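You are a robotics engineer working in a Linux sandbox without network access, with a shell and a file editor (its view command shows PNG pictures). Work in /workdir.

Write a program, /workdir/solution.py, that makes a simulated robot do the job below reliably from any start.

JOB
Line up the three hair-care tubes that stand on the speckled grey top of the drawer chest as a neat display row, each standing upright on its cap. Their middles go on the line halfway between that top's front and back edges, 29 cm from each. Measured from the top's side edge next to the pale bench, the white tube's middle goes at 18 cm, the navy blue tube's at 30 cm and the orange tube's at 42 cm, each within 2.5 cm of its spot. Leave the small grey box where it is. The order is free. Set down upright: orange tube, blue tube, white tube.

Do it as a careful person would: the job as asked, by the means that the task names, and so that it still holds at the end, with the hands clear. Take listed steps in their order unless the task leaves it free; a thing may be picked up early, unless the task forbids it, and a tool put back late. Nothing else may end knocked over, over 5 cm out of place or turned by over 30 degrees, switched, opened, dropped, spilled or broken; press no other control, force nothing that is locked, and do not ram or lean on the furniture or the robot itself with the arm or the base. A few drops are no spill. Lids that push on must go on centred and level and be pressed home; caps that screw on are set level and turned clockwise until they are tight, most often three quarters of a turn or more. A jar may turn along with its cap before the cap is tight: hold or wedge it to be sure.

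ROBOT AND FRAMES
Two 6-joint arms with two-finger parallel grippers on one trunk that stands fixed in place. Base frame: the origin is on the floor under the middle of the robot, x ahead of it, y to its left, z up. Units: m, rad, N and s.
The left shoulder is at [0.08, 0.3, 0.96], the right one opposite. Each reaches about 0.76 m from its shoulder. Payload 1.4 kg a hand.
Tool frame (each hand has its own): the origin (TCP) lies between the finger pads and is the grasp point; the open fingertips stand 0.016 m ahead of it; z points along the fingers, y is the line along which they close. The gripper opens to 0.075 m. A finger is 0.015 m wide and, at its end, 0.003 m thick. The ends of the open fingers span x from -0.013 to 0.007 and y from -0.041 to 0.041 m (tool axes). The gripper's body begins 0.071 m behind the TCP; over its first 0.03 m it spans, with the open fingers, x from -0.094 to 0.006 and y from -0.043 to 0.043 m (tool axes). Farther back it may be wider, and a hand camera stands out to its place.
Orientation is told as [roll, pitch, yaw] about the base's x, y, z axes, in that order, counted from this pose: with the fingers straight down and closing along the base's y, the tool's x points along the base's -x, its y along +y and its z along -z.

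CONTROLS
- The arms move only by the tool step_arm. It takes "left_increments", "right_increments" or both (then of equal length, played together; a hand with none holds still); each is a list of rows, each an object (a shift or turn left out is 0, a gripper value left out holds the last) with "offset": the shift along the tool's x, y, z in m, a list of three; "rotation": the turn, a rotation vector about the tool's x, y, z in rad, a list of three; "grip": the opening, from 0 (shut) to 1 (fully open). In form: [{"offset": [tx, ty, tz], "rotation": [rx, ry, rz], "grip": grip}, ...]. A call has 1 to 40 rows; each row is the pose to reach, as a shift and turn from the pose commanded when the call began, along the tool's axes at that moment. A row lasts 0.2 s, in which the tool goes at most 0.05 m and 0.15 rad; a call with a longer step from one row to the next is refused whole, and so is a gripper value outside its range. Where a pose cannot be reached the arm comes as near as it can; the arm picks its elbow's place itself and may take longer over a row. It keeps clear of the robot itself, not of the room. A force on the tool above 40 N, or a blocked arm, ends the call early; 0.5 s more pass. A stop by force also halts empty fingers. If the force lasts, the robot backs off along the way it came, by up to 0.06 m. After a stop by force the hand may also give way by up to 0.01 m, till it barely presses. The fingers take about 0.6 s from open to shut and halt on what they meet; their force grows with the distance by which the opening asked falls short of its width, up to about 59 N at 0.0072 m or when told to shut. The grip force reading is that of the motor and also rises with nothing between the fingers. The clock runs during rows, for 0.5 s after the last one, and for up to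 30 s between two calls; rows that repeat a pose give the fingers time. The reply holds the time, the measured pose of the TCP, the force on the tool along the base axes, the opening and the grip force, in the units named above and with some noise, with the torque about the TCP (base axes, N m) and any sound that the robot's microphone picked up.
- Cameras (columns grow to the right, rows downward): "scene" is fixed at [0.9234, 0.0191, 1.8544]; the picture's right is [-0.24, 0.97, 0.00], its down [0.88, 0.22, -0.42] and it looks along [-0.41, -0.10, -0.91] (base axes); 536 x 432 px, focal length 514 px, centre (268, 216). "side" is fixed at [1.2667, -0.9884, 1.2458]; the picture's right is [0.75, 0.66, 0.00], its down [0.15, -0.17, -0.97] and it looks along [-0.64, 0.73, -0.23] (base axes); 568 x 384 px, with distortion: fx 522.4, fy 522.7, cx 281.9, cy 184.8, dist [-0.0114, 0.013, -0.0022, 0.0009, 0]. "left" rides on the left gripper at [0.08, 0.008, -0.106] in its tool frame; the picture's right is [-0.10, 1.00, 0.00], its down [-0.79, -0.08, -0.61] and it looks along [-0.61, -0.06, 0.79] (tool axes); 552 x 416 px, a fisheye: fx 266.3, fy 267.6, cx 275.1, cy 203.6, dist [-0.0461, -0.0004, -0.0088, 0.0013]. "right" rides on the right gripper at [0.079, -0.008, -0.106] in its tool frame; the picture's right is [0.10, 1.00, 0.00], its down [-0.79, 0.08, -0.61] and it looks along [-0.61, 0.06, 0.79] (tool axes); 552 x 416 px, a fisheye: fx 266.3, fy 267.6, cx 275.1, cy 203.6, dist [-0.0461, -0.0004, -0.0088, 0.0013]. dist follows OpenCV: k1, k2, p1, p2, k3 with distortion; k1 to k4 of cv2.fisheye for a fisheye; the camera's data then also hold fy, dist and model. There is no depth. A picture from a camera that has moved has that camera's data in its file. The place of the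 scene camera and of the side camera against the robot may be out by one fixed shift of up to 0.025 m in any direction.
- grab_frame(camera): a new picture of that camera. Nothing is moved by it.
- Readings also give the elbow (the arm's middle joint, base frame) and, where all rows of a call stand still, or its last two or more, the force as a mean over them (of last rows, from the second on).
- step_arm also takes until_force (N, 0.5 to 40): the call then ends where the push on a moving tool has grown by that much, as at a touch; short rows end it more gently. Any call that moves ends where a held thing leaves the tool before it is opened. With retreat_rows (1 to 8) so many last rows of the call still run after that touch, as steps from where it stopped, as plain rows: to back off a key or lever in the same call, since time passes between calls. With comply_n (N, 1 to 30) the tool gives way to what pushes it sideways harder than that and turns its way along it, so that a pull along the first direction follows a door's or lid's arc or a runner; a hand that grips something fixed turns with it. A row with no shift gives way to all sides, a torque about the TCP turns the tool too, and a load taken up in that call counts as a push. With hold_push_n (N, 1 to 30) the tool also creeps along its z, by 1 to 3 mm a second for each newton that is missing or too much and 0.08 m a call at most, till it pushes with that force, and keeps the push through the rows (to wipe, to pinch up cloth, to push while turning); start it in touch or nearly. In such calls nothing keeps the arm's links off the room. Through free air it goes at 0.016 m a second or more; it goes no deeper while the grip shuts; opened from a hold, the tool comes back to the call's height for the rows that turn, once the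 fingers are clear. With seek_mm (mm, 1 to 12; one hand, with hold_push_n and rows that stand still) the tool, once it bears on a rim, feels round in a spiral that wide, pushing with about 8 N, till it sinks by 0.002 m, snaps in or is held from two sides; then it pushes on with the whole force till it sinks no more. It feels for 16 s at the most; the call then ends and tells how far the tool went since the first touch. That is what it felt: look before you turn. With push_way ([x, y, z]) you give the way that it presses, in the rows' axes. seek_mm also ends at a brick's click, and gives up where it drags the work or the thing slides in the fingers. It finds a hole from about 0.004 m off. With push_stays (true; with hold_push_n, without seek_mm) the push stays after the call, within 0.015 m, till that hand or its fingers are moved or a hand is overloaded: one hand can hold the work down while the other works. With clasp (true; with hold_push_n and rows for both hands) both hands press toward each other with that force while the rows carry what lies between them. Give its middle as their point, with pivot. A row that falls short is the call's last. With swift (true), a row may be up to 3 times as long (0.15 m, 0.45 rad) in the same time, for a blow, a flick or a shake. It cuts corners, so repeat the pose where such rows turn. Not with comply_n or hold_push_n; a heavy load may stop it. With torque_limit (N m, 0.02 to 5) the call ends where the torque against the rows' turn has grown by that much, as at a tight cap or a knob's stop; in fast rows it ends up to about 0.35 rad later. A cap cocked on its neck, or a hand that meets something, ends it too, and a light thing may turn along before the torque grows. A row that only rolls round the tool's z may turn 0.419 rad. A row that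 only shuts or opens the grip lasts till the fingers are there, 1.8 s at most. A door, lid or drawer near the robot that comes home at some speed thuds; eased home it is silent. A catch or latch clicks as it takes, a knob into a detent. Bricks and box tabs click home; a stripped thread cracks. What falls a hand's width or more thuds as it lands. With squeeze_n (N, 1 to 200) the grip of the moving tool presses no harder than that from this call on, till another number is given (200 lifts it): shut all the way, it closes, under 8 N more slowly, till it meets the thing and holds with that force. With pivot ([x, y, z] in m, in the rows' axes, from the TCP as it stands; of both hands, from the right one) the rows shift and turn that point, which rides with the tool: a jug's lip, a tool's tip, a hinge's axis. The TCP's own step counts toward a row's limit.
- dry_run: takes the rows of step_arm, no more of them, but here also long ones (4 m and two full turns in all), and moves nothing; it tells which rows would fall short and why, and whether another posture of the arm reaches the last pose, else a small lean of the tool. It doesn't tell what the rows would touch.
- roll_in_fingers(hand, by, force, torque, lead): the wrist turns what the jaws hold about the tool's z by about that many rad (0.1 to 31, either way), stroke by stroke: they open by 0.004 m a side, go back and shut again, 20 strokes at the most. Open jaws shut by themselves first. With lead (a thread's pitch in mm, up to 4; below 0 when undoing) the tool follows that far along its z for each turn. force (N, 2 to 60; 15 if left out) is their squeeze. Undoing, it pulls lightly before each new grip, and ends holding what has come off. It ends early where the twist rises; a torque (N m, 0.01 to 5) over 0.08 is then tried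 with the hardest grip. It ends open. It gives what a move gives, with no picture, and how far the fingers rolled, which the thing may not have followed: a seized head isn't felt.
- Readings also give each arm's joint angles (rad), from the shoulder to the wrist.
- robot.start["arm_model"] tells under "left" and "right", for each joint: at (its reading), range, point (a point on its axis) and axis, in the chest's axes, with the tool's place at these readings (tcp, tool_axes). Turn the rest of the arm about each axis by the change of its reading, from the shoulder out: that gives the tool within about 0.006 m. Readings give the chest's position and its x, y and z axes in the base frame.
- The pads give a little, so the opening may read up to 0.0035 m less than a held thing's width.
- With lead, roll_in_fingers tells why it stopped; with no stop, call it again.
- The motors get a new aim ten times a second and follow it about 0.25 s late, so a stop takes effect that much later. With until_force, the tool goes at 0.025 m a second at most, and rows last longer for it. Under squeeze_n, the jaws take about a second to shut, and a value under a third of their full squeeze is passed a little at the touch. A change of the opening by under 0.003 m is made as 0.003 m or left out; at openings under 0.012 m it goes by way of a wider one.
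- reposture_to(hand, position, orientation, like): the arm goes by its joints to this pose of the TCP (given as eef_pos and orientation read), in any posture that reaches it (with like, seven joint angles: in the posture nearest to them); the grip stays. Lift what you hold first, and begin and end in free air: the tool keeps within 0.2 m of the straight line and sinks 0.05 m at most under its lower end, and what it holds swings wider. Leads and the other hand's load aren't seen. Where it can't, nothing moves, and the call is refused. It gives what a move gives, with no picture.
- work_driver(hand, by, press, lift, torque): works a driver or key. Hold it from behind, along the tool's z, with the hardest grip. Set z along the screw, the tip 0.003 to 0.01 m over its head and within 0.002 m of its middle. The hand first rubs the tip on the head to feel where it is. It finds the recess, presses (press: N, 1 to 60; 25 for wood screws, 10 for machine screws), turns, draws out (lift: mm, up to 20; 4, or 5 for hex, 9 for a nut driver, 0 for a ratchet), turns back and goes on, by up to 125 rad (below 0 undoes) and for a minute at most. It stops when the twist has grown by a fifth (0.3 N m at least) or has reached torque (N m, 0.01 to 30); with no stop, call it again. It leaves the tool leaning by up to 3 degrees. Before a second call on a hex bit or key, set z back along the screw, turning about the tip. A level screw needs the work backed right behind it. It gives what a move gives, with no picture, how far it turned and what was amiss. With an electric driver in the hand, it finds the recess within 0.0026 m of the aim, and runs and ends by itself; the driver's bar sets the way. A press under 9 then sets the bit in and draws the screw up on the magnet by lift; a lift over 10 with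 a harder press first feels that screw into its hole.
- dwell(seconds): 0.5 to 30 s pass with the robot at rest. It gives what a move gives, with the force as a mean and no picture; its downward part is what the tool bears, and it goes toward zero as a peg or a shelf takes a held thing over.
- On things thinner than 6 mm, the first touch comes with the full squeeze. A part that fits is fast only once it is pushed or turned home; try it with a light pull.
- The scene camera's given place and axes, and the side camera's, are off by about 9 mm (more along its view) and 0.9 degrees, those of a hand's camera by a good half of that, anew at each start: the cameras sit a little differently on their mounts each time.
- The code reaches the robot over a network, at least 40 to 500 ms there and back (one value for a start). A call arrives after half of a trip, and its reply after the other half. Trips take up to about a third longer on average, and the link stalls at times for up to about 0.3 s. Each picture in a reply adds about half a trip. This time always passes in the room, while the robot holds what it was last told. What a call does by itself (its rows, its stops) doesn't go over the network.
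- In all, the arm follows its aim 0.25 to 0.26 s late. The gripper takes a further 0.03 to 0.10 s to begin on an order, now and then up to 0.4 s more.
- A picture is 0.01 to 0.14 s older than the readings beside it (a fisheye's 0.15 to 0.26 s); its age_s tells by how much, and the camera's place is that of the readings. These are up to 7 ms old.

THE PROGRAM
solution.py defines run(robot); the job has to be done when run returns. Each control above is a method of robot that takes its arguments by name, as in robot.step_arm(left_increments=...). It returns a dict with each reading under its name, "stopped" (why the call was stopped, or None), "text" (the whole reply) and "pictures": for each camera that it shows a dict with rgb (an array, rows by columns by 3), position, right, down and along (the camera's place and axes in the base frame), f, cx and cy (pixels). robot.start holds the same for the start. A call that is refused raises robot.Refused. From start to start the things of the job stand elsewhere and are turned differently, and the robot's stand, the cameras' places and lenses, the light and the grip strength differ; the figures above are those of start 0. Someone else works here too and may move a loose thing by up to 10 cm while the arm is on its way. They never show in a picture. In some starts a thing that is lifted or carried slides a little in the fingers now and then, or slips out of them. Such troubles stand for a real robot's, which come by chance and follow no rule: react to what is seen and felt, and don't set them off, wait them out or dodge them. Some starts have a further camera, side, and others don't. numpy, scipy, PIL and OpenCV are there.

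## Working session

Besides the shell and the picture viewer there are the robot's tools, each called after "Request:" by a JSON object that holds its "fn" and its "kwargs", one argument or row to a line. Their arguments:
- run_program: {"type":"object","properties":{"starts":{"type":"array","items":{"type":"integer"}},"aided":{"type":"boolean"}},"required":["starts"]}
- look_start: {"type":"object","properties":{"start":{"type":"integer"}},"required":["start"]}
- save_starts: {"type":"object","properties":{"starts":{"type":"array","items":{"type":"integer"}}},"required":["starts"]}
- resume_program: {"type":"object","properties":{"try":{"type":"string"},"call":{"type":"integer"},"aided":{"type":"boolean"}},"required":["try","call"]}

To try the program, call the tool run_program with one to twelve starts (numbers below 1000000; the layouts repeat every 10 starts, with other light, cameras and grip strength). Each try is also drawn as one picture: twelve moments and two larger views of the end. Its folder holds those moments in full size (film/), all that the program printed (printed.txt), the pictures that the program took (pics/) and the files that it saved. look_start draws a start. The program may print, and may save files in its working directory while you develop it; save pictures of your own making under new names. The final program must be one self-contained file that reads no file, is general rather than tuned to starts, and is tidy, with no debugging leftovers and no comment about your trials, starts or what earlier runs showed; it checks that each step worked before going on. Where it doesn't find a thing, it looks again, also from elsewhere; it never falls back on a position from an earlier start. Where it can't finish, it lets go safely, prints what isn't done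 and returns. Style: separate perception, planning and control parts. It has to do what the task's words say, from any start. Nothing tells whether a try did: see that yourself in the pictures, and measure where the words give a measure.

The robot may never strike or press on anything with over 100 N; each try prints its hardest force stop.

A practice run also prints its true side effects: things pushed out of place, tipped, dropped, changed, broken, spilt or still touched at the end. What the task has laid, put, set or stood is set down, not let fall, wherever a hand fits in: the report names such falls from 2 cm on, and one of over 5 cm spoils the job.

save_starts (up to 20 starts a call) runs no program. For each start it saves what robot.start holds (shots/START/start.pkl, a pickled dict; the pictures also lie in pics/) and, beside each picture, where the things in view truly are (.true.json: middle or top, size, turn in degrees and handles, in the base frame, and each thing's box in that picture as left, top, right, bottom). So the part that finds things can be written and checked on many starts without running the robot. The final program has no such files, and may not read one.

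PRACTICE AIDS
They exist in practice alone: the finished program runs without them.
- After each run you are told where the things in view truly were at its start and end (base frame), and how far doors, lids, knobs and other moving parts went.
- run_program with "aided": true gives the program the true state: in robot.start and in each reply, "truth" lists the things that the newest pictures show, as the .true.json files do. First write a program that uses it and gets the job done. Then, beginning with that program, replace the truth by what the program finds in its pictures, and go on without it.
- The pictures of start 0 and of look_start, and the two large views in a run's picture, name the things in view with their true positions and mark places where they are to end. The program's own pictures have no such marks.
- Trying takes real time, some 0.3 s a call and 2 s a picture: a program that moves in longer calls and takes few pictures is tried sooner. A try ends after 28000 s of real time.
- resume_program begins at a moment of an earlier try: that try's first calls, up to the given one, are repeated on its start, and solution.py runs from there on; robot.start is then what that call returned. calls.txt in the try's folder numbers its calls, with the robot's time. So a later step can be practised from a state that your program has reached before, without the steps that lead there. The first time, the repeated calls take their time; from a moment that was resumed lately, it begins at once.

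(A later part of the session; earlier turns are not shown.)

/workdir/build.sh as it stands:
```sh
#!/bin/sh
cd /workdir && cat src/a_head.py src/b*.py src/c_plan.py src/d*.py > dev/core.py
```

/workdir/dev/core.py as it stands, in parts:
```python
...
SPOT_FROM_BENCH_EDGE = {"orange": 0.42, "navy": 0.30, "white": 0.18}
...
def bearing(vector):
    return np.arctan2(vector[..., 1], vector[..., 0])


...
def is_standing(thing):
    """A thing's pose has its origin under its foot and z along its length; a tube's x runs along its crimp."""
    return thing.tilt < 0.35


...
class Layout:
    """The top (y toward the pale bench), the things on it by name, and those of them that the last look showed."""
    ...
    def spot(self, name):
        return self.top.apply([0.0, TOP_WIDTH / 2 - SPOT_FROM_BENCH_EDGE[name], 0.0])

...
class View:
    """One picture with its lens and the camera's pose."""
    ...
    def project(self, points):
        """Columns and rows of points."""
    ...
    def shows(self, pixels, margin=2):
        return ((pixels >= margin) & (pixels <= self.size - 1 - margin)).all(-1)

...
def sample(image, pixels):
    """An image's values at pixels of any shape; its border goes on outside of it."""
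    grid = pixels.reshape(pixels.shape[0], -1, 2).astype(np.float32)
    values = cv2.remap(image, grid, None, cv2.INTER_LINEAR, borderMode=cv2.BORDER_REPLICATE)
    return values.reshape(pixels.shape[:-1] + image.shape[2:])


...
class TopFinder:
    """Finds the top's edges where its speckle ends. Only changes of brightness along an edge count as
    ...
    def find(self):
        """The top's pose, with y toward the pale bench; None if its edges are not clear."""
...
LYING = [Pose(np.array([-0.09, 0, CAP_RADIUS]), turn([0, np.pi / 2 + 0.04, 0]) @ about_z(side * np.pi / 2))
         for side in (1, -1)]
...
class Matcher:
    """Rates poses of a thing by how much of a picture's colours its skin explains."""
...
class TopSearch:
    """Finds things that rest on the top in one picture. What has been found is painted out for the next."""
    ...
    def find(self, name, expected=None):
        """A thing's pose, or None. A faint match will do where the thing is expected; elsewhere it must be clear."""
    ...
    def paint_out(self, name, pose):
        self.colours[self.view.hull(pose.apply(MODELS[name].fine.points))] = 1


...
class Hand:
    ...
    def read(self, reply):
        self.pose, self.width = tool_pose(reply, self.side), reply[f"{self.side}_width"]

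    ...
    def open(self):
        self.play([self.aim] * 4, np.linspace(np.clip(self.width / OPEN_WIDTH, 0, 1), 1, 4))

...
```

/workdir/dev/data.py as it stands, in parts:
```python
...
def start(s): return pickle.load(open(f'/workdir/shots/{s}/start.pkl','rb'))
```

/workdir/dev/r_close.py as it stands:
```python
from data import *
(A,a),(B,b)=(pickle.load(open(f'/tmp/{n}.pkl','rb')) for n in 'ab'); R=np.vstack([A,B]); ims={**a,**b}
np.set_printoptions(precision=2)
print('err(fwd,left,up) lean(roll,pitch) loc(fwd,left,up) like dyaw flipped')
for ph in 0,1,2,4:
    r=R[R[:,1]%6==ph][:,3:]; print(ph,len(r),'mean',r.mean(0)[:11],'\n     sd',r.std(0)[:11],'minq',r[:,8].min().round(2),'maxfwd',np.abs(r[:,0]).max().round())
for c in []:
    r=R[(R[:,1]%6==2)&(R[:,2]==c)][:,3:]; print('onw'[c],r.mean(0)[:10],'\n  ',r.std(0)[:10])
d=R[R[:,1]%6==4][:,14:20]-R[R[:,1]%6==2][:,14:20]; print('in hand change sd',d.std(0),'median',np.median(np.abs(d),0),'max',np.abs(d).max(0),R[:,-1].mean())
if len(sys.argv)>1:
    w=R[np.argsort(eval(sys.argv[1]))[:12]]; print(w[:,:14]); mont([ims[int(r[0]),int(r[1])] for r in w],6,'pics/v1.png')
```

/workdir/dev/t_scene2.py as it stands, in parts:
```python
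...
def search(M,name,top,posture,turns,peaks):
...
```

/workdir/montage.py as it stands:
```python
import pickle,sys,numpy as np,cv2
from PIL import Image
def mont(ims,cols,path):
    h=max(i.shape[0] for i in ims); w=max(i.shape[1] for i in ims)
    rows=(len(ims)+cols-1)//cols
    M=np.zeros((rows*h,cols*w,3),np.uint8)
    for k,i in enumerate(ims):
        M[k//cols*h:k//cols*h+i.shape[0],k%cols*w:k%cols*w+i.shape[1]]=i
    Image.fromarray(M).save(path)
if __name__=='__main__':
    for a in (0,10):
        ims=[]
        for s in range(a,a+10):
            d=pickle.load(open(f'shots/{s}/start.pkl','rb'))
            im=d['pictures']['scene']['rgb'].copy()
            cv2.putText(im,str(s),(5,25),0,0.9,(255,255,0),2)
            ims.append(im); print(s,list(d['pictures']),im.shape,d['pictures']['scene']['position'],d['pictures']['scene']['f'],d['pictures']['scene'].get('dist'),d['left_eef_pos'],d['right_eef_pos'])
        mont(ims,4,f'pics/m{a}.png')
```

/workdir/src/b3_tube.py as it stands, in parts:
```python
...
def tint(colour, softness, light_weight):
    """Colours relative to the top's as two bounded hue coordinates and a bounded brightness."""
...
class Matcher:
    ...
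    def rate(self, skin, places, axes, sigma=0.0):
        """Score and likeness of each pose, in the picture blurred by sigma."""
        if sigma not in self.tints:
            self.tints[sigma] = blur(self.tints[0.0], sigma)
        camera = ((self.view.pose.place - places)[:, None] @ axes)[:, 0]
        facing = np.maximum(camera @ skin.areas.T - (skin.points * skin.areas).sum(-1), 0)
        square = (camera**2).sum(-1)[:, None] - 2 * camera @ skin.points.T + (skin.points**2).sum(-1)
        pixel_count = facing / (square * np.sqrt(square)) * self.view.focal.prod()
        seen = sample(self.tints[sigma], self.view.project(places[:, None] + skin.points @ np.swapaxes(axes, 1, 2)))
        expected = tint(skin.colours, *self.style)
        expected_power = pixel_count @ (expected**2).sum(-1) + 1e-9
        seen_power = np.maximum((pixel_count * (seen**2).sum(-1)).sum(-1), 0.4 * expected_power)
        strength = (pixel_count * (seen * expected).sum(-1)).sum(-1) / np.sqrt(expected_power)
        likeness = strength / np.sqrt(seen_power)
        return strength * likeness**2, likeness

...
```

```bash
cd /workdir; python - <<'EOF'
import re
p='src/b3_tube.py'; s=open(p).read()
old=s[s.index("        pixel_count = facing"):s.index("        seen_power =")]
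new='''        pixel_count = facing / (square * np.sqrt(square)) * self.view.focal.prod()
        pixels = self.view.project(places[:, None] + skin.points @ np.swapaxes(axes, 1, 2))
        seen, expected = sample(self.tints[sigma], pixels), tint(skin.colours, *self.style)
        whole_power = pixel_count @ (expected**2).sum(-1) + 1e-9
        pixel_count *= self.view.shows(pixels, margin=0)
        expected_power = np.maximum(pixel_count @ (expected**2).sum(-1), 0.3 * whole_power)
'''
s=s.replace(old,new); open(p,'w').write(s)
EOF
./build.sh; (EVERY=3 python dev/t_track.py 'runs/00[678]_*' > /tmp/a.txt 2>&1 &) ; EVERY=3 python dev/t_track.py 'runs/009_start2[36]' 'runs/01[12]_*'; while pgrep -f t_track >/dev/null; do sleep 3; done; cat /tmp/a.txt; cat dev/close.sh
```

```text
0 56 [2.392 3.601 4.064] [0.813 0.821 0.862]
1 55 [2.303 4.3   5.499] [0.722 0.78  0.865]
2 47 [1.148 2.593 2.988] [0.781 0.792 0.877]
3 56 [2.692 6.262 6.523] [0.935 0.955 0.978]
007_start6  [56 w:none]
007_start7  [90 w e2 q0.58;] [106 w e2 q0.59;]
0 106 [2.125 2.925 3.397] [0.831 0.843 0.875]
1 110 [2.001 3.278 4.712] [0.634 0.785 0.877]
2 123 [1.084 2.486 4.076] [0.583 0.761 0.888]
3 128 [2.748 4.739 9.761] [0.902 0.932 0.968]
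export SET="$1"
rm -f /tmp/a.pkl /tmp/b.pkl
(python dev/t_chain.py /tmp/a.pkl 0 1 2 3 4 5 6 7 8 9 &  python dev/t_chain.py /tmp/b.pkl 10 11 12 13 14 15 16 17 18 19; wait); python dev/r_close.py $2
```

Request:
{"fn": "run_program", "kwargs": {
  "starts": [30,31,32,33,34,35,36,37,38,39],
  "aided": true
}}

```text
start 30: the program ran to its end; ended at 138 s after 105 calls; force stops 0; side effects: none; picture: runs/013_start30/film.png
truly, at the start (base frame, m): orange conditioner tube middle [0.5, -0.018, 0.969], turned 110.0 degrees; supply chest worktop top [0.62, 0.02, 0.87], turned 90.0 degrees; navy hair mask tube middle [0.52, 0.112, 0.974], turned 60.0 degrees; white scalp cream tube middle [0.51, -0.158, 0.959], turned 130.0 degrees; scalp cream flip lid middle [0.51, -0.158, 0.873], turned to -0.0 degrees (shut 0.0, open 150.0); hair mask flip lid middle [0.52, 0.112, 0.873], turned to -0.0 degrees (shut 0.0, open 150.0); conditioner flip lid middle [0.5, -0.018, 0.873], turned to -0.0 degrees (shut 0.0, open 150.0)
truly, at the end (base frame, m): orange conditioner tube middle [0.624, -0.103, 0.969], turned 91.0 degrees; supply chest worktop top [0.62, 0.02, 0.87], turned 90.0 degrees; navy hair mask tube middle [0.626, 0.016, 0.974], turned 60.0 degrees; white scalp cream tube middle [0.62, 0.14, 0.959], turned 148.0 degrees
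truly, parts that move: scalp cream flip lid turns from 0 (shut) to 150 (open) degrees: -0 at the start, -0 to -0 on the way, -0 at the end; hair mask flip lid turns from 0 (shut) to 150 (open) degrees: -0 at the start, -0 to -0 on the way, -0 at the end; conditioner flip lid turns from 0 (shut) to 150 (open) degrees: -0 at the start, -0 to -0 on the way, -0 at the end; top supply chest drawer slides from 0 (shut) to 445 (open) mm: 0 at the start, 0 to 0 on the way, 0 at the end; second supply chest drawer slides from 0 (shut) to 445 (open) mm: 0 at the start, 0 to 0 on the way, 0 at the end

start 31: the program ran to its end; ended at 144 s after 105 calls; force stops 0; side effects: none; picture: runs/013_start31/film.png
truly, at the start (base frame, m): orange conditioner tube middle [0.5, -0.094, 0.969], turned 110.0 degrees; supply chest worktop top [0.62, -0.03, 0.87], turned 90.0 degrees; navy hair mask tube middle [0.52, 0.036, 0.974], turned 60.0 degrees; white scalp cream tube middle [0.51, -0.234, 0.959], turned 130.0 degrees; scalp cream flip lid middle [0.51, -0.234, 0.873], turned to -0.0 degrees (shut 0.0, open 150.0); conditioner flip lid middle [0.5, -0.094, 0.873], turned to -0.0 degrees (shut 0.0, open 150.0); hair mask flip lid middle [0.52, 0.036, 0.873], turned to -0.0 degrees (shut 0.0, open 150.0)
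truly, at the end (base frame, m): orange conditioner tube middle [0.613, -0.148, 0.969], turned 78.0 degrees; supply chest worktop top [0.62, -0.03, 0.87], turned 90.0 degrees; navy hair mask tube middle [0.621, -0.03, 0.974], turned 60.0 degrees; white scalp cream tube middle [0.61, 0.095, 0.959], turned 139.0 degrees; conditioner flip lid middle [0.613, -0.148, 0.873], turned to -0.0 degrees (shut 0.0, open 150.0)
truly, parts that move: scalp cream flip lid turns from 0 (shut) to 150 (open) degrees: -0 at the start, -0 to -0 on the way, -0 at the end; conditioner flip lid turns from 0 (shut) to 150 (open) degrees: -0 at the start, -0 to -0 on the way, -0 at the end; hair mask flip lid turns from 0 (shut) to 150 (open) degrees: -0 at the start, -0 to -0 on the way, -0 at the end; top supply chest drawer slides from 0 (shut) to 445 (open) mm: 0 at the start, 0 to 0 on the way, 0 at the end; second supply chest drawer slides from 0 (shut) to 445 (open) mm: 0 at the start, 0 to 0 on the way, 0 at the end

start 32: the program ran to its end; ended at 240 s after 143 calls; force stops 0; side effects: none; picture: runs/013_start32/film.png
truly, at the start (base frame, m): orange conditioner tube middle [0.55, 0.134, 0.969], turned 110.0 degrees; supply chest worktop top [0.67, 0.02, 0.87], turned 90.0 degrees; navy hair mask tube middle [0.57, 0.264, 0.974], turned 60.0 degrees; white scalp cream tube middle [0.56, -0.006, 0.959], turned 130.0 degrees; hair mask flip lid middle [0.57, 0.264, 0.873], turned to -0.0 degrees (shut 0.0, open 150.0); conditioner flip lid middle [0.55, 0.134, 0.873], turned to -0.0 degrees (shut 0.0, open 150.0); scalp cream flip lid middle [0.56, -0.006, 0.873], turned to -0.0 degrees (shut 0.0, open 150.0)
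truly, at the end (base frame, m): orange conditioner tube middle [0.666, -0.094, 0.969], turned 81.0 degrees; supply chest worktop top [0.67, 0.02, 0.87], turned 90.0 degrees; navy hair mask tube middle [0.672, 0.017, 0.974], turned 61.0 degrees; white scalp cream tube middle [0.669, 0.134, 0.959], turned 174.0 degrees
truly, parts that move: hair mask flip lid turns from 0 (shut) to 150 (open) degrees: -0 at the start, -0 to -0 on the way, -0 at the end; conditioner flip lid turns from 0 (shut) to 150 (open) degrees: -0 at the start, -0 to -0 on the way, -0 at the end; scalp cream flip lid turns from 0 (shut) to 150 (open) degrees: -0 at the start, -0 to -0 on the way, -0 at the end; top supply chest drawer slides from 0 (shut) to 445 (open) mm: 0 at the start, 0 to 0 on the way, 0 at the end; second supply chest drawer slides from 0 (shut) to 445 (open) mm: 0 at the start, 0 to 0 on the way, 0 at the end

start 33: the program ran to its end; ended at 158 s after 107 calls; force stops 0; side effects: none; picture: runs/013_start33/film.png
truly, at the start (base frame, m): orange conditioner tube middle [0.431, -0.03, 0.969], turned 110.0 degrees; supply chest worktop top [0.62, -0.03, 0.87], turned 90.0 degrees; navy hair mask tube middle [0.451, 0.1, 0.974], turned 60.0 degrees; white scalp cream tube middle [0.441, -0.17, 0.959], turned 130.0 degrees; scalp cream flip lid middle [0.441, -0.17, 0.873], turned to -0.0 degrees (shut 0.0, open 150.0); hair mask flip lid middle [0.451, 0.1, 0.873], turned to -0.0 degrees (shut 0.0, open 150.0); conditioner flip lid middle [0.431, -0.03, 0.873], turned to -0.0 degrees (shut 0.0, open 150.0)
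truly, at the end (base frame, m): orange conditioner tube middle [0.613, -0.152, 0.969], turned 88.0 degrees; supply chest worktop top [0.62, -0.03, 0.87], turned 90.0 degrees; navy hair mask tube middle [0.626, -0.026, 0.974], turned 68.0 degrees; white scalp cream tube middle [0.608, 0.094, 0.959], turned 108.0 degrees; conditioner flip lid middle [0.613, -0.152, 0.873], turned to -0.0 degrees (shut 0.0, open 150.0)
truly, parts that move: scalp cream flip lid turns from 0 (shut) to 150 (open) degrees: -0 at the start, -0 to -0 on the way, -0 at the end; hair mask flip lid turns from 0 (shut) to 150 (open) degrees: -0 at the start, -0 to -0 on the way, -0 at the end; conditioner flip lid turns from 0 (shut) to 150 (open) degrees: -0 at the start, -0 to -0 on the way, -0 at the end; top supply chest drawer slides from 0 (shut) to 445 (open) mm: 0 at the start, 0 to 0 on the way, 0 at the end; second supply chest drawer slides from 0 (shut) to 445 (open) mm: 0 at the start, 0 to 0 on the way, 0 at the end

start 34: the program ran to its end; ended at 143 s after 101 calls; force stops 0; side effects: none; picture: runs/013_start34/film.png
truly, at the start (base frame, m): orange conditioner tube middle [0.5, -0.038, 0.969], turned 110.0 degrees; supply chest worktop top [0.62, 0.02, 0.87], turned 90.0 degrees; navy hair mask tube middle [0.52, 0.092, 0.974], turned 60.0 degrees; white scalp cream tube middle [0.51, -0.178, 0.959], turned 130.0 degrees; scalp cream flip lid middle [0.51, -0.178, 0.873], turned to -0.0 degrees (shut 0.0, open 150.0); hair mask flip lid middle [0.52, 0.092, 0.873], turned to -0.0 degrees (shut 0.0, open 150.0); conditioner flip lid middle [0.5, -0.038, 0.873], turned to -0.0 degrees (shut 0.0, open 150.0)
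truly, at the end (base frame, m): orange conditioner tube middle [0.617, -0.101, 0.969], turned 95.0 degrees; supply chest worktop top [0.62, 0.02, 0.87], turned 90.0 degrees; navy hair mask tube middle [0.625, 0.025, 0.974], turned 60.0 degrees; white scalp cream tube middle [0.615, 0.136, 0.959], turned 149.0 degrees; scalp cream flip lid middle [0.615, 0.136, 0.873], turned to -0.0 degrees (shut 0.0, open 150.0)
truly, parts that move: scalp cream flip lid turns from 0 (shut) to 150 (open) degrees: -0 at the start, -0 to -0 on the way, -0 at the end; hair mask flip lid turns from 0 (shut) to 150 (open) degrees: -0 at the start, -0 to -0 on the way, -0 at the end; conditioner flip lid turns from 0 (shut) to 150 (open) degrees: -0 at the start, -0 to -0 on the way, -0 at the end; top supply chest drawer slides from 0 (shut) to 445 (open) mm: 0 at the start, 0 to 0 on the way, 0 at the end

start 35: the program ran to its end; ended at 151 s after 98 calls; force stops 0; side effects: none; picture: runs/013_start35/film.png
truly, at the start (base frame, m): orange conditioner tube middle [0.432, 0.02, 0.969], turned 110.0 degrees; supply chest worktop top [0.62, 0.02, 0.87], turned 90.0 degrees; navy hair mask tube middle [0.452, 0.15, 0.974], turned 60.0 degrees; white scalp cream tube middle [0.442, -0.12, 0.959], turned 130.0 degrees; hair mask flip lid middle [0.452, 0.15, 0.873], turned to -0.0 degrees (shut 0.0, open 150.0); scalp cream flip lid middle [0.442, -0.12, 0.873], turned to -0.0 degrees (shut 0.0, open 150.0); conditioner flip lid middle [0.432, 0.02, 0.873], turned to -0.0 degrees (shut 0.0, open 150.0)
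truly, at the end (base frame, m): orange conditioner tube middle [0.614, -0.099, 0.969], turned 87.0 degrees; supply chest worktop top [0.62, 0.02, 0.87], turned 90.0 degrees; navy hair mask tube middle [0.626, 0.02, 0.974], turned 60.0 degrees; white scalp cream tube middle [0.62, 0.138, 0.959], turned 147.0 degrees
truly, parts that move: hair mask flip lid turns from 0 (shut) to 150 (open) degrees: -0 at the start, -0 to -0 on the way, -0 at the end; scalp cream flip lid turns from 0 (shut) to 150 (open) degrees: -0 at the start, -0 to -0 on the way, -0 at the end; conditioner flip lid turns from 0 (shut) to 150 (open) degrees: -0 at the start, -0 to -0 on the way, -0 at the end; top supply chest drawer slides from 0 (shut) to 445 (open) mm: 0 at the start, 0 to 0 on the way, 0 at the end; second supply chest drawer slides from 0 (shut) to 445 (open) mm: 0 at the start, 0 to 0 on the way, 0 at the end

start 36: the program ran to its end; ended at 213 s after 144 calls; force stops 0; side effects: none; picture: runs/013_start36/film.png
truly, at the start (base frame, m): orange conditioner tube middle [0.455, -0.03, 0.969], turned 110.0 degrees; supply chest worktop top [0.67, -0.03, 0.87], turned 90.0 degrees; navy hair mask tube middle [0.475, 0.1, 0.974], turned 60.0 degrees; white scalp cream tube middle [0.465, -0.17, 0.959], turned 130.0 degrees; scalp cream flip lid middle [0.465, -0.17, 0.873], turned to -0.0 degrees (shut 0.0, open 150.0); hair mask flip lid middle [0.475, 0.1, 0.873], turned to -0.0 degrees (shut 0.0, open 150.0); conditioner flip lid middle [0.455, -0.03, 0.873], turned to -0.0 degrees (shut 0.0, open 150.0)
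truly, at the end (base frame, m): orange conditioner tube middle [0.664, -0.153, 0.969], turned 134.0 degrees; supply chest worktop top [0.67, -0.03, 0.87], turned 90.0 degrees; navy hair mask tube middle [0.669, -0.027, 0.974], turned 28.0 degrees; white scalp cream tube middle [0.662, 0.089, 0.959], turned 104.0 degrees
truly, parts that move: scalp cream flip lid turns from 0 (shut) to 150 (open) degrees: -0 at the start, -0 to -0 on the way, -0 at the end; hair mask flip lid turns from 0 (shut) to 150 (open) degrees: -0 at the start, -0 to -0 on the way, -0 at the end; conditioner flip lid turns from 0 (shut) to 150 (open) degrees: -0 at the start, -0 to -0 on the way, -0 at the end; top supply chest drawer slides from 0 (shut) to 445 (open) mm: 0 at the start, 0 to 0 on the way, 0 at the end; second supply chest drawer slides from 0 (shut) to 445 (open) mm: 0 at the start, 0 to 0 on the way, 0 at the end

start 37: the program ran to its end; ended at 196 s after 142 calls; force stops 0; side effects: none; picture: runs/013_start37/film.png
truly, at the start (base frame, m): orange conditioner tube middle [0.5, 0.13, 0.969], turned 110.0 degrees; supply chest worktop top [0.62, 0.02, 0.87], turned 90.0 degrees; navy hair mask tube middle [0.52, 0.26, 0.974], turned 60.0 degrees; white scalp cream tube middle [0.51, -0.01, 0.959], turned 130.0 degrees; hair mask flip lid middle [0.52, 0.26, 0.873], turned to -0.0 degrees (shut 0.0, open 150.0); conditioner flip lid middle [0.5, 0.13, 0.873], turned to -0.0 degrees (shut 0.0, open 150.0); scalp cream flip lid middle [0.51, -0.01, 0.873], turned to -0.0 degrees (shut 0.0, open 150.0)
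truly, at the end (base frame, m): orange conditioner tube middle [0.616, -0.103, 0.969], turned 78.0 degrees; supply chest worktop top [0.62, 0.02, 0.87], turned 90.0 degrees; navy hair mask tube middle [0.623, 0.025, 0.974], turned 59.0 degrees; white scalp cream tube middle [0.62, 0.142, 0.959], turned 161.0 degrees
truly, parts that move: hair mask flip lid turns from 0 (shut) to 150 (open) degrees: -0 at the start, -0 to -0 on the way, -0 at the end; conditioner flip lid turns from 0 (shut) to 150 (open) degrees: -0 at the start, -0 to -0 on the way, -0 at the end; scalp cream flip lid turns from 0 (shut) to 150 (open) degrees: -0 at the start, -0 to -0 on the way, -0 at the end; top supply chest drawer slides from 0 (shut) to 445 (open) mm: 0 at the start, 0 to 0 on the way, 0 at the end; second supply chest drawer slides from 0 (shut) to 445 (open) mm: 0 at the start, 0 to 0 on the way, 0 at the end

start 38: the program ran to its end; ended at 168 s after 101 calls; force stops 0; side effects: none; picture: runs/013_start38/film.png
truly, at the start (base frame, m): orange conditioner tube middle [0.5, -0.087, 0.969], turned 110.0 degrees; supply chest worktop top [0.62, 0.02, 0.87], turned 90.0 degrees; navy hair mask tube middle [0.52, 0.043, 0.974], turned 60.0 degrees; white scalp cream tube middle [0.51, -0.227, 0.959], turned 130.0 degrees; scalp cream flip lid middle [0.51, -0.227, 0.873], turned to -0.0 degrees (shut 0.0, open 150.0); conditioner flip lid middle [0.5, -0.087, 0.873], turned to -0.0 degrees (shut 0.0, open 150.0); hair mask flip lid middle [0.52, 0.043, 0.873], turned to -0.0 degrees (shut 0.0, open 150.0); top supply chest drawer middle [0.686, 0.02, 0.744], slid to 0.0 (shut 0.0, open 0.445)
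truly, at the end (base frame, m): orange conditioner tube middle [0.621, -0.094, 0.969], turned 103.0 degrees; supply chest worktop top [0.62, 0.02, 0.87], turned 90.0 degrees; navy hair mask tube middle [0.626, 0.015, 0.974], turned 60.0 degrees; white scalp cream tube middle [0.631, 0.143, 0.959], turned 154.0 degrees
truly, parts that move: scalp cream flip lid turns from 0 (shut) to 150 (open) degrees: -0 at the start, -0 to -0 on the way, -0 at the end; conditioner flip lid turns from 0 (shut) to 150 (open) degrees: -0 at the start, -0 to -0 on the way, -0 at the end; hair mask flip lid turns from 0 (shut) to 150 (open) degrees: -0 at the start, -0 to -0 on the way, -0 at the end; top supply chest drawer slides from 0 (shut) to 445 (open) mm: 0 at the start, 0 to 0 on the way, 0 at the end

start 39: the program ran to its end; ended at 139 s after 103 calls; force stops 0; side effects: none; picture: runs/013_start39/film.png
truly, at the start (base frame, m): orange conditioner tube middle [0.55, 0.012, 0.969], turned 110.0 degrees; supply chest worktop top [0.67, 0.07, 0.87], turned 90.0 degrees; navy hair mask tube middle [0.57, 0.142, 0.974], turned 60.0 degrees; white scalp cream tube middle [0.56, -0.128, 0.959], turned 130.0 degrees; scalp cream flip lid middle [0.56, -0.128, 0.873], turned to -0.0 degrees (shut 0.0, open 150.0); hair mask flip lid middle [0.57, 0.142, 0.873], turned to -0.0 degrees (shut 0.0, open 150.0); conditioner flip lid middle [0.55, 0.012, 0.873], turned to -0.0 degrees (shut 0.0, open 150.0)
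truly, at the end (base frame, m): orange conditioner tube middle [0.673, -0.057, 0.969], turned 95.0 degrees; supply chest worktop top [0.67, 0.07, 0.87], turned 90.0 degrees; navy hair mask tube middle [0.677, 0.072, 0.974], turned 56.0 degrees; white scalp cream tube middle [0.677, 0.187, 0.959], turned 151.0 degrees
truly, parts that move: scalp cream flip lid turns from 0 (shut) to 150 (open) degrees: -0 at the start, -0 to -0 on the way, -0 at the end; hair mask flip lid turns from 0 (shut) to 150 (open) degrees: -0 at the start, -0 to -0 on the way, -0 at the end; conditioner flip lid turns from 0 (shut) to 150 (open) degrees: -0 at the start, -0 to -0 on the way, -0 at the end; top supply chest drawer slides from 0 (shut) to 445 (open) mm: 0 at the start, 0 to 0 on the way, 0 at the end; second supply chest drawer slides from 0 (shut) to 445 (open) mm: 0 at the start, 0 to 0 on the way, 0 at the end
```

```bash
cd /workdir; python dev/summ.py 'runs/013_*'; python dev/events.py 'runs/013_*'; cat runs/013_*/printed.txt
```

```text
013_start30 miss [5, 7, 0] maxtilt [2, 3, 3] release z/tilt 0/2 0/3 1/2 lift [ 1 18 25] 
013_start31 miss [7, 1, 11] maxtilt [2, 3, 1] release z/tilt 0/1 0/1 0/1 lift [ 3 17 26] 
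013_start32 miss [7, 4, 6] maxtilt [3, 4, 2] release z/tilt 0/1 0/2 0/2 0/1 lift [ 0 16 23] 
013_start33 miss [7, 7, 13] maxtilt [4, 2, 5] release z/tilt 0/2 0/2 2/4 lift [ 2 16 30] ['28:o53mm3deg', '29:o1mm4deg']
013_start34 miss [3, 7, 6] maxtilt [2, 2, 2] release z/tilt 0/2 0/0 0/2 lift [ 5 18 24] 
013_start35 miss [6, 6, 2] maxtilt [2, 2, 2] release z/tilt 0/1 0/2 0/2 lift [ 7 15 25] 
013_start36 miss [7, 3, 8] maxtilt [3, 4, 4] release z/tilt 0/2 1/3 1/4 0/1 lift [ 0 15 32] 
013_start37 miss [5, 6, 2] maxtilt [2, 2, 1] release z/tilt 0/1 0/0 0/2 0/1 lift [ 7 15 22] 
013_start38 miss [6, 8, 11] maxtilt [2, 2, 2] release z/tilt 0/0 0/2 0/0 lift [ 2 16 22] 
013_start39 miss [8, 7, 8] maxtilt [2, 3, 4] release z/tilt 0/0 0/3 1/3 lift [ 1 17 26] 
runs/013_start30 ['23 orange slide -2mm 0deg dw -0.8', '90 white slide -1mm 1deg dw -1.1']
runs/013_start31 []
runs/013_start32 ['59 white slide -0mm 1deg dw -0.8', '98 navy slide -3mm 2deg dw -1.2', '100 navy slide 1mm 2deg dw -1.2', '103 navy slide 1mm 0deg dw -0.4', '128 orange slide -0mm 2deg dw -0.8', '129 orange slide 1mm 1deg dw -0.8']
runs/013_start33 ["28 ['hover', 'carry'] orange moved 53 tilt 3", "35 ['let_go', 'carry'] orange moved 7 tilt 3", "85 ['shut', 'take'] white moved 7 tilt 2", "87 ['hover', 'carry'] white moved 8 tilt 2", "88 ['settle', 'carry'] white moved 5 tilt 1"]
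runs/013_start34 ['86 white slide 1mm 0deg dw -1.0']
runs/013_start35 []
runs/013_start36 []
runs/013_start37 []
runs/013_start38 ['86 white slide -2mm 0deg dw -0.8']
runs/013_start39 ['54 navy slide -0mm 1deg dw -1.1', '90 white slide -1mm 0deg dw -1.1']
```

```bash
cd /workdir; cat > dev/moved.py <<'EOF'
import sys,glob,pickle,numpy as np
names=set()
for d in sorted(sum((glob.glob(a) for a in sys.argv[1:]),[])):
    try: L=pickle.load(open(d+'/log.pkl','rb'))
    except Exception as e: continue
    prev={}
    for e in L:
        for t in e['truth'] or []:
            n=t['name']; names.add(n)
            if 'tube' in n or 'lid' in n: continue
            c=np.array(t.get('centre',t.get('top')))
            if n in prev and np.linalg.norm(c-prev[n])>.002: print(d,e['n'],n,prev[n],c)
            prev[n]=c
print(names)
EOF
python dev/moved.py 'runs/0*' | tail -20; sed -n 20,45p runs/013_start33/trace.txt | cut -c1-220
```

```text
   in hand [105, -24, -5] lead[0, 0, 8, 0, 0, 0]
 14   37.5 take<step                    l [ 0.385 -0.032  0.993] [-14 -69   5] w74.9 f0
 15   37.5 grab<close_up<sight          left
   fit q0.90 foot[426, -47, 21] d[-3, -7, -2] lean[0.5, 5.0]
   in hand [43, -1, -12] lead[1, 0, 4, 0, -1, 0]
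 16   39.4 take<step                    l [ 0.387 -0.035  0.992] [-16 -70   7] w74.9 f0
 17   40.3 settle<take<step             l [ 0.385 -0.034  0.981] [-15 -69   6] w74.9 f0
 18   41.5 take<step                    l [ 0.425 -0.036  0.978] [-14 -69   5] w74.9 f0
 19   41.5 grab<close_up<sight          left
   fit q0.89 foot[424, -46, 22] d[-2, -6, 1] lean[-0.7, 4.9]
   in hand [0, -2, 3] lead[0, 0, -3, 4, 3, 0]
 20   43.5 take<step                    l [ 0.426 -0.038  0.983] [-16 -71   7] w74.9 f0
 21   45.6 shut<take<step               l [ 0.426 -0.039  0.983] [-16 -71   8] w50.2 f23 | orange [431, -28, 0, 0]
 22   45.6 grab<close_up<sight          left
   fit q0.88 foot[422, -45, 21] d[-1, -8, 0] lean[0.2, 4.6]
   in hand [-2, 0, -3] lead[0, 0, -3, 4, 3, 0]
 23   47.9 hover<carry<step             l [ 0.427 -0.038  0.998] [-14 -71   6] w50.2 f22 | orange [431, -28, 13, 1]
 24   47.9 grab<survey<check_unmoved    scene
   saw o[-186, -2]? n[-172, 130] w[-180, -141] b[99, 50] top[615, -37]
 25   50.0 hover<carry<step             l [ 0.479 -0.058  1.008] [-18 -71   2] w50.2 f22 | orange [481, -53, 22, 1]
 26   51.7 hover<carry<step             l [ 0.535 -0.077  0.999] [-16 -71  -7] w50.2 f22 | orange [535, -71, 12, 2]
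 27   53.1 hover<carry<step             l [ 0.574 -0.118  0.999] [-17 -71 -11] w50.2 f23 | orange [573, -113, 11, 3]
 28   54.6 hover<carry<step             l [ 0.613 -0.16   1.008] [-19 -73 -14] w50.2 f22 | orange [608, -151, 1, 3]
 29   54.6 grab<close_up<sight          left | orange [607, -150, 1, 4]
   fit q0.89 foot[608, -166, 39] d[-2, 1, -7] lean[1.8, 4.4]
   in hand [0, 0, -3] lead[6, 0, 12, 0, -36, 0]Traceback (most recent call last):
  File "/workdir/dev/moved.py", line 8, in <module>
    for t in e['truth'] or []:
             ~^^^^^^^^^
TypeError: tuple indices must be integers or slices, not str
```

```bash
cd /workdir; python dev/moved.py 'runs/00[6-9]*' 'runs/01*' | tail -20; sed -n 45,56p runs/013_start33/trace.txt | cut -c1-220
```

```text
{'scalp cream flip lid', 'lid', 'second supply chest drawer', 'orange conditioner tube', 'supply chest worktop', 'top supply chest drawer', 'hair mask flip lid', 'grey hair balm box', 'conditioner flip lid', 'navy hair mask tube', 'water bottle', 'white scalp cream tube'}
   in hand [0, 0, -3] lead[6, 0, 12, 0, -36, 0]
 30   56.3 hover<carry<step             l [ 0.61  -0.158  0.992] [-15 -70 -17] w49.9 f22 | orange [606, -149, 2, 4]
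 31   57.1 let_go<carry<step            l [ 0.61  -0.158  0.992] [-15 -70 -18] w49.9 f22
 32   58.0 settle<let_go<carry          l [ 0.612 -0.158  0.991] [-16 -71 -17] w49.9 f22 | orange [608, -150, 1, 4]
 33   58.9 settle<let_go<carry          l [ 0.612 -0.158  0.992] [-15 -71 -18] w49.9 f23
 34   59.7 settle<let_go<carry          l [ 0.612 -0.157  0.992] [-15 -71 -18] w49.9 f22 | orange [608, -149, 1, 3]
 35   61.0 let_go<carry<step            l [ 0.613 -0.159  0.992] [-18 -73 -15] w49.9 f22 | orange [613, -153, 1, 3]
 36   62.6 let_go<carry<step            l [ 0.612 -0.158  0.989] [-18 -73 -15] w49.9 f22 | orange [613, -152, 0, 2]
 37   64.1 open<let_go<carry            l [ 0.611 -0.157  0.985] [-16 -72 -17] w74.6 f0 | orange [613, -152, 0, 0]
 38   66.2 clear<step                   l [ 0.521 -0.096  0.989] [-14 -70 -19] w74.6 f0
 39   68.0 travel<clear<step            l [ 0.478 -0.06   1.177] [ -1 -70 -31] w74.6 f0
 40   68.0 grab<survey<look             scene
```

Request:
{"fn": "save_starts", "kwargs": {
  "starts": [100,101,102,103,104,105,106,107,108,109,110,111,112,113,114,115,116,117,118,119]
}}

```text
shots/100: start.pkl, pics/000_scene.true.json, pics/000_right.true.json, pics/000_left.true.json, pics/000_side.true.json
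shots/101: start.pkl, pics/000_scene.true.json, pics/000_right.true.json, pics/000_left.true.json, pics/000_side.true.json
shots/102: start.pkl, pics/000_scene.true.json, pics/000_right.true.json, pics/000_left.true.json, pics/000_side.true.json
shots/103: start.pkl, pics/000_scene.true.json, pics/000_right.true.json, pics/000_left.true.json, pics/000_side.true.json
shots/104: start.pkl, pics/000_scene.true.json, pics/000_right.true.json, pics/000_left.true.json, pics/000_side.true.json
shots/105: start.pkl, pics/000_scene.true.json, pics/000_right.true.json, pics/000_left.true.json, pics/000_side.true.json
shots/106: start.pkl, pics/000_scene.true.json, pics/000_right.true.json, pics/000_left.true.json, pics/000_side.true.json
shots/107: start.pkl, pics/000_scene.true.json, pics/000_right.true.json, pics/000_left.true.json, pics/000_side.true.json
shots/108: start.pkl, pics/000_scene.true.json, pics/000_right.true.json, pics/000_left.true.json, pics/000_side.true.json
shots/109: start.pkl, pics/000_scene.true.json, pics/000_right.true.json, pics/000_left.true.json, pics/000_side.true.json
shots/110: start.pkl, pics/000_scene.true.json, pics/000_right.true.json, pics/000_left.true.json, pics/000_side.true.json
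shots/111: start.pkl, pics/000_scene.true.json, pics/000_right.true.json, pics/000_left.true.json, pics/000_side.true.json
shots/112: start.pkl, pics/000_scene.true.json, pics/000_right.true.json, pics/000_left.true.json, pics/000_side.true.json
shots/113: start.pkl, pics/000_scene.true.json, pics/000_right.true.json, pics/000_left.true.json, pics/000_side.true.json
shots/114: start.pkl, pics/000_scene.true.json, pics/000_right.true.json, pics/000_left.true.json, pics/000_side.true.json
shots/115: start.pkl, pics/000_scene.true.json, pics/000_right.true.json, pics/000_left.true.json, pics/000_side.true.json
shots/116: start.pkl, pics/000_scene.true.json, pics/000_right.true.json, pics/000_left.true.json, pics/000_side.true.json
shots/117: start.pkl, pics/000_scene.true.json, pics/000_right.true.json, pics/000_left.true.json, pics/000_side.true.json
shots/118: start.pkl, pics/000_scene.true.json, pics/000_right.true.json, pics/000_left.true.json, pics/000_side.true.json
shots/119: start.pkl, pics/000_scene.true.json, pics/000_right.true.json, pics/000_left.true.json, pics/000_side.true.json
```

```bash
cd /workdir; cat dev/t_top.py dev/t_first.py; ls shots/0 shots/0/pics; python -c "
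import json;print(json.load(open('shots/0/pics/000_scene.true.json')))" | cut -c1-1500
```

```text
from data import *
import cv2,time
ims=[]
for s in range(20):
    E=shots(s,('scene',)); e=E[0]; v=S.View(picture(e)); t=time.time(); F=S.TopFinder(v); top=F.find(); dt=time.time()-t
    o=[S.TopFinder(S.View(p)).find() for p in (picture(E[-1]),start(s)['pictures']['scene'])]
    if top is None: print(s,None,F.outline()-[*e['top'],0],*F.debug); continue
    print(s,round(dt,1),np.round((top.place-e['top'])*1e3),round(np.degrees(S.bearing(top.axes[:,0])),1),*[t and np.round((t.place-top.place)*1e3) for t in o],*F.debug)
    g=F.grid(.34)[::-1,::-1]; g=np.dstack([cv2.resize(g[...,k],(340,340)) for k in range(3)]); im=np.clip(S.sample(v.rgb,v.project(top.apply(g)))*1.3,0,255).astype(np.uint8)
    for a in range(0,340,16):
        for x in (19,319): im[a:a+4,x]=(255,0,0)
        for y in (24,314): im[y,a:a+4]=(255,0,0)
    ims.append(im)
mont(ims,5,'pics/a.png')
from data import *
for s in range(10):
    st=start(s); e=shots(s,('scene',))[0]; b=e['box']
    L=S.Layout(S.Pose(e['top'],np.eye(3)),{**{n:S.Pose(np.r_[p.place[:2],.87],p.axes) for n,p in e['tubes'].items()},'box':S.Pose(np.r_[b['centre'][:2],.87],S.about_z(np.radians(b['yaw'])))})
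    P=S.Planner({h:S.Arm(st,h) for h in S.SIDES}); o=f'{s} '
    for k in range(6):
        names=[n for n in S.MAKES if L.miss(n)>.015]
        if not names: break
        m=P.next_move(L,names); posts=P.posts(L,m.name,m.side); g=[]
        for x,y,h in m.path[::2]:
            balls,sl=P.lane(m.side,np.r_[x,y,.87],np.array([h])); c=S.clearance(balls,S.BALL_RADII,posts)[:,0]; g+=[c[:4].min(),c[4:].min(),sl.min()]
        feet,balls,sl=P.sweep(m.side,m.path[:-1],m.path[1:]); g+=[S.clearance(balls,S.BALL_RADII,posts).min(),S.clearance(feet[...,None,:],.03,posts).min()]
        o+=f"\n   {m.name[0]}{m.side[0]} c{m.cost:4.1f} {np.round(np.array(g)*1e3).astype(int)}"; L=m.outcome(L)
    print(o.replace('\n',' |'))
shots/0:
pics
start.pkl

shots/0/pics:
000_left.json
000_left.png
000_left.true.json
000_right.json
000_right.png
000_right.true.json
000_scene.json
000_scene.png
000_scene.true.json
000_side.json
000_side.png
000_side.true.json
{'time_s': 0.0, 'things': [{'name': 'orange conditioner tube', 'centre': [0.5, -0.018, 0.969], 'size': [0.067, 0.045, 0.183], 'yaw': 110.0, 'tilt': 0, 'foot_top_z': [0.877, 1.06], 'box': [299, 177, 337, 231]}, {'name': 'supply chest worktop', 'top': [0.62, 0.02, 0.87], 'size': [0.592, 0.56], 'yaw': 90.0}, {'name': 'navy hair mask tube', 'centre': [0.52, 0.112, 0.974], 'size': [0.07, 0.045, 0.193], 'yaw': 60.0, 'tilt': 0, 'foot_top_z': [0.877, 1.07], 'box': [360, 190, 408, 255]}, {'name': 'white scalp cream tube', 'centre': [0.51, -0.158, 0.959], 'size': [0.066, 0.045, 0.163], 'yaw': 130.0, 'tilt': 0, 'foot_top_z': [0.877, 1.04], 'box': [223, 165, 257, 220]}, {'name': 'scalp cream flip lid', 'centre': [0.51, -0.158, 0.873], 'handles': [[0.528, -0.143, 0.875]], 'moves': 'turns', 'axis': [-0.64, 0.77, 0.0], 'pivot': [0.493, -0.173, 0.877], 'now':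 -0.0, 'shut_open': [0.0, 150.0]}, {'name': 'hair mask flip lid', 'centre': [0.52, 0.112, 0.873], 'handles': [[0.54, 0.1, 0.875]], 'moves': 'turns', 'axis': [0.5, 0.87, 0.0], 'pivot': [0.5, 0.123, 0.877], 'now': -0.0, 'shut_open': [0.0, 150.0]}, {'name': 'conditioner flip lid', 'centre': [0.5, -0.018, 0.873], 'handles': [[0.522, -0.01, 0.875]], 'moves': 'turns', 'axis': [-0.34, 0.94, 0.0], 'pivot': [0.479, -0.026, 0.877], 'now': -0.0, 'shut_open': [0.0, 150.0]}]}
```

Request:
{"fn": "save_starts", "kwargs": {
  "starts": [120,121,122,123,124,125,126,127,128,129,130,131,132,133,134,135,136,137,138,139]
}}

```text
shots/120: start.pkl, pics/000_scene.true.json, pics/000_right.true.json, pics/000_left.true.json, pics/000_side.true.json
shots/121: start.pkl, pics/000_scene.true.json, pics/000_right.true.json, pics/000_left.true.json, pics/000_side.true.json
shots/122: start.pkl, pics/000_scene.true.json, pics/000_right.true.json, pics/000_left.true.json, pics/000_side.true.json
shots/123: start.pkl, pics/000_scene.true.json, pics/000_right.true.json, pics/000_left.true.json, pics/000_side.true.json
shots/124: start.pkl, pics/000_scene.true.json, pics/000_right.true.json, pics/000_left.true.json, pics/000_side.true.json
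shots/125: start.pkl, pics/000_scene.true.json, pics/000_right.true.json, pics/000_left.true.json, pics/000_side.true.json
shots/126: start.pkl, pics/000_scene.true.json, pics/000_right.true.json, pics/000_left.true.json, pics/000_side.true.json
shots/127: start.pkl, pics/000_scene.true.json, pics/000_right.true.json, pics/000_left.true.json, pics/000_side.true.json
shots/128: start.pkl, pics/000_scene.true.json, pics/000_right.true.json, pics/000_left.true.json, pics/000_side.true.json
shots/129: start.pkl, pics/000_scene.true.json, pics/000_right.true.json, pics/000_left.true.json, pics/000_side.true.json
shots/130: start.pkl, pics/000_scene.true.json, pics/000_right.true.json, pics/000_left.true.json, pics/000_side.true.json
shots/131: start.pkl, pics/000_scene.true.json, pics/000_right.true.json, pics/000_left.true.json, pics/000_side.true.json
shots/132: start.pkl, pics/000_scene.true.json, pics/000_right.true.json, pics/000_left.true.json, pics/000_side.true.json
shots/133: start.pkl, pics/000_scene.true.json, pics/000_right.true.json, pics/000_left.true.json, pics/000_side.true.json
shots/134: start.pkl, pics/000_scene.true.json, pics/000_right.true.json, pics/000_left.true.json, pics/000_side.true.json
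shots/135: start.pkl, pics/000_scene.true.json, pics/000_right.true.json, pics/000_left.true.json, pics/000_side.true.json
shots/136: start.pkl, pics/000_scene.true.json, pics/000_right.true.json, pics/000_left.true.json, pics/000_side.true.json
shots/137: start.pkl, pics/000_scene.true.json, pics/000_right.true.json, pics/000_left.true.json, pics/000_side.true.json
shots/138: start.pkl, pics/000_scene.true.json, pics/000_right.true.json, pics/000_left.true.json, pics/000_side.true.json
shots/139: start.pkl, pics/000_scene.true.json, pics/000_right.true.json, pics/000_left.true.json, pics/000_side.true.json
```

Request:
{"fn": "save_starts", "kwargs": {
  "starts": [140,141,142,143,144,145,146,147,148,149,150,151,152,153,154,155,156,157,158,159]
}}

```text
shots/140: start.pkl, pics/000_scene.true.json, pics/000_right.true.json, pics/000_left.true.json, pics/000_side.true.json
shots/141: start.pkl, pics/000_scene.true.json, pics/000_right.true.json, pics/000_left.true.json, pics/000_side.true.json
shots/142: start.pkl, pics/000_scene.true.json, pics/000_right.true.json, pics/000_left.true.json, pics/000_side.true.json
shots/143: start.pkl, pics/000_scene.true.json, pics/000_right.true.json, pics/000_left.true.json, pics/000_side.true.json
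shots/144: start.pkl, pics/000_scene.true.json, pics/000_right.true.json, pics/000_left.true.json, pics/000_side.true.json
shots/145: start.pkl, pics/000_scene.true.json, pics/000_right.true.json, pics/000_left.true.json, pics/000_side.true.json
shots/146: start.pkl, pics/000_scene.true.json, pics/000_right.true.json, pics/000_left.true.json, pics/000_side.true.json
shots/147: start.pkl, pics/000_scene.true.json, pics/000_right.true.json, pics/000_left.true.json, pics/000_side.true.json
shots/148: start.pkl, pics/000_scene.true.json, pics/000_right.true.json, pics/000_left.true.json, pics/000_side.true.json
shots/149: start.pkl, pics/000_scene.true.json, pics/000_right.true.json, pics/000_left.true.json, pics/000_side.true.json
shots/150: start.pkl, pics/000_scene.true.json, pics/000_right.true.json, pics/000_left.true.json, pics/000_side.true.json
shots/151: start.pkl, pics/000_scene.true.json, pics/000_right.true.json, pics/000_left.true.json, pics/000_side.true.json
shots/152: start.pkl, pics/000_scene.true.json, pics/000_right.true.json, pics/000_left.true.json, pics/000_side.true.json
shots/153: start.pkl, pics/000_scene.true.json, pics/000_right.true.json, pics/000_left.true.json, pics/000_side.true.json
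shots/154: start.pkl, pics/000_scene.true.json, pics/000_right.true.json, pics/000_left.true.json, pics/000_side.true.json
shots/155: start.pkl, pics/000_scene.true.json, pics/000_right.true.json, pics/000_left.true.json, pics/000_side.true.json
shots/156: start.pkl, pics/000_scene.true.json, pics/000_right.true.json, pics/000_left.true.json, pics/000_side.true.json
shots/157: start.pkl, pics/000_scene.true.json, pics/000_right.true.json, pics/000_left.true.json, pics/000_side.true.json
shots/158: start.pkl, pics/000_scene.true.json, pics/000_right.true.json, pics/000_left.true.json, pics/000_side.true.json
shots/159: start.pkl, pics/000_scene.true.json, pics/000_right.true.json, pics/000_left.true.json, pics/000_side.true.json
```

```bash
cd /workdir; cat > dev/t_starts.py <<'EOF'
from data import *
import json,time
last={}
m0=S.Matcher.match
def match(self,skin,pose):
    m=m0(self,skin,pose); last[id(pose)]=m; return m
S.Matcher.match=match
ev0=S.TopFinder.evidence
def ev(self,t):
    r=ev0(self,t); self.ev=r[0]; return r
S.TopFinder.evidence=ev
R=[]
for s in map(int,sys.argv[1:]):
    st=start(s); T={t['name']:t for t in json.load(open(f'/workdir/shots/{s}/pics/000_scene.true.json'))['things']}
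    v=S.View(st['pictures']['scene']); F=S.TopFinder(v); top=F.find()
    if top is None: print(s,'NO TOP',F.ev); continue
    tt=np.array(T['supply chest worktop']['top']); o=''; search=S.TopSearch(v,top); yaw=np.degrees(S.bearing(top.axes[:,0]))
    L=S.Layout(top,{}); errs=[]
    for n in S.MODELS:
        p=search.find(n); t=next((t for k,t in T.items() if (k.startswith(n) and k.endswith('tube')) or (n=='box' and 'balm box' in k)),None)
        if p is None: o+=f' {n}:none' + ('' if t else '(unseen)'); continue
        search.paint_out(n,p); q=last[id(p)].likeness
        if t is None:
            if n!='box': o+=f' {n}: found but not listed q{q:.2f}'
            continue
        if n=='box':
            e=np.linalg.norm((p.place-top.place-(t['centre']-tt))[:2])*1e3
            if e>15: o+=f' box e{e:.0f}'
            continue
        e=np.linalg.norm(((L.spot(n)-p.place)-(tt+[0,.3-S.SPOT_FROM_BENCH_EDGE[n],0]-t['centre']))[:2])*1e3; errs.append(e)
        if e>7 or q<.7 or not S.is_standing(p): o+=f" {n} e{e:.0f} q{q:.2f}{'' if S.is_standing(p) else ' LYING'}"
    m=min(F.ev[::2].sum(),F.ev[1::2].sum())
    R.append((max(errs),m,np.linalg.norm((top.place-tt)[:2])*1e3,abs(top.place[2]-tt[2])*1e3,abs(yaw)))
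    if o or m<.85: print(s,o,'ev',F.ev.round(2),'top',((top.place-tt)*1e3).round(),f'{yaw:.1f}')
print('err, evidence, xy, z, yaw'); print(np.percentile(R,[0,50,90,100],axis=0))
EOF
(python dev/t_starts.py $(seq 100 129) > /tmp/a.txt 2>&1 &) ; python dev/t_starts.py $(seq 130 159); while pgrep -f t_starts >/dev/null; do sleep 2; done; cat /tmp/a.txt
```

```text
133  white e8 q0.87 ev [1.22 0.72 1.39 2.24] top [-21.   8.  15.] 1.3
156  orange e9 q0.85 ev [1.49 1.16 1.37 2.25] top [-10. -11.   6.] -1.3
158  white e8 q0.88 ev [0.   0.45 1.9  2.42] top [25. 19.  8.] -1.1
err, evidence, xy, z, yaw
[[ 1.787  1.261  2.887  0.507  0.006]
 [ 4.409  2.602 16.652  7.432  0.326]
 [ 6.392  3.162 32.305 17.488  1.063]
 [ 8.577  3.475 38.998 22.565  1.291]]
102  orange e9 q0.86 ev [0.31 0.65 1.36 2.55] top [13. -1. 24.] -0.9
114  white e9 q0.91 ev [0.54 0.4  1.55 2.78] top [ 3.  5. -2.] -1.2
err, evidence, xy, z, yaw
[[ 1.851  1.3    4.041  0.171  0.037]
 [ 4.065  2.277 14.889  6.206  0.284]
 [ 5.708  3.001 24.981 16.032  0.755]
 [ 8.918  3.222 36.448 24.459  1.222]]
```

```bash
cd /workdir; sed -e "s/\['scene'\]/['side']/; s/000_scene/000_side/" dev/t_starts.py > dev/t_side.py; sed -i "s/tt=np.array(T\['supply chest worktop'\]\['top'\])/T={**{t['name']:t for t in json.load(open(f'\/workdir\/shots\/{s}\/pics\/000_scene.true.json'))['things']},**T}; tt=np.array(T['supply chest worktop']['top'])/" dev/t_side.py; python dev/t_side.py $(seq 100 115) 2>&1 | tail -25; python - <<'EOF'
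import sys; sys.path.insert(0,'/workdir/dev')
from data import *
mont([start(s)['pictures']['side']['rgb'] for s in range(100,106)],3,'pics/a.png')
print(sum('side' in start(s)['pictures'] for s in range(100,160)))
EOF
```

```text
101  orange e171 q0.92 navy e17 q0.85 white e163 q0.67 LYING ev [0.35 1.52 0.86 0.47] top [49.  9. 24.] 90.9
102  orange e18 q0.91 navy e22 q0.84 white e13 q0.73 ev [1.76 0.16 0.72 2.5 ] top [31.  6. 19.] -0.2
103  orange e12 q0.91 navy e16 q0.89 white e12 q0.84 ev [1.98 0.56 0.46 2.51] top [27.  8.  7.] 0.1
104  orange e140 q0.81 navy e60 q0.88 white e196 q0.77 ev [2.02 2.84 0.03 0.36] top [11. 20. -4.] -90.2
105  orange e47 q0.92 navy e46 q0.82 white e30 q0.72 ev [2.66 0.22 1.65 2.1 ] top [ -9. -36.  23.] 0.5
106  orange e250 q0.91 navy e53 q0.90 white e249 q0.77 ev [0.03 2.24 0.65 0.84] top [52. -3.  8.] 179.8
107  orange e19 q0.91 navy e27 q0.89 white e29 q0.75 ev [1.83 0.67 0.01 2.63] top [17.  2.  3.] -0.2
108  orange e8 q0.95 white e11 q0.93 ev [0.63 0.03 1.53 0.75] top [-9. -3. 12.] -0.6
109 NO TOP [0.461 0.343 0.125 0.191]
110 NO TOP [0.45  0.139 0.    0.168]
112 NO TOP [0.07  0.522 0.48  0.919]
113  orange e174 q0.91 navy e46 q0.66 white e150 q0.81 ev [0.03 1.15 0.79 1.45] top [59. -5. 20.] 89.1
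114  orange e15 q0.90 navy e17 q0.83 white:none ev [0.95 0.56 1.24 2.04] top [28. -3. 26.] 0.5
115  orange e36 q0.91 navy e39 q0.78 white e27 q0.74 box:none(unseen) ev [0.32 0.5  1.36 1.48] top [-41.   1.  20.] -0.7
err, evidence, xy, z, yaw
[[  6.327   0.681   6.425   0.954   0.1  ]
 [ 29.413   2.055  27.874  19.079   0.57 ]
 [191.146   2.427  51.381  25.385  90.746]
 [249.511   2.479  59.443  28.187 179.767]]
60
```

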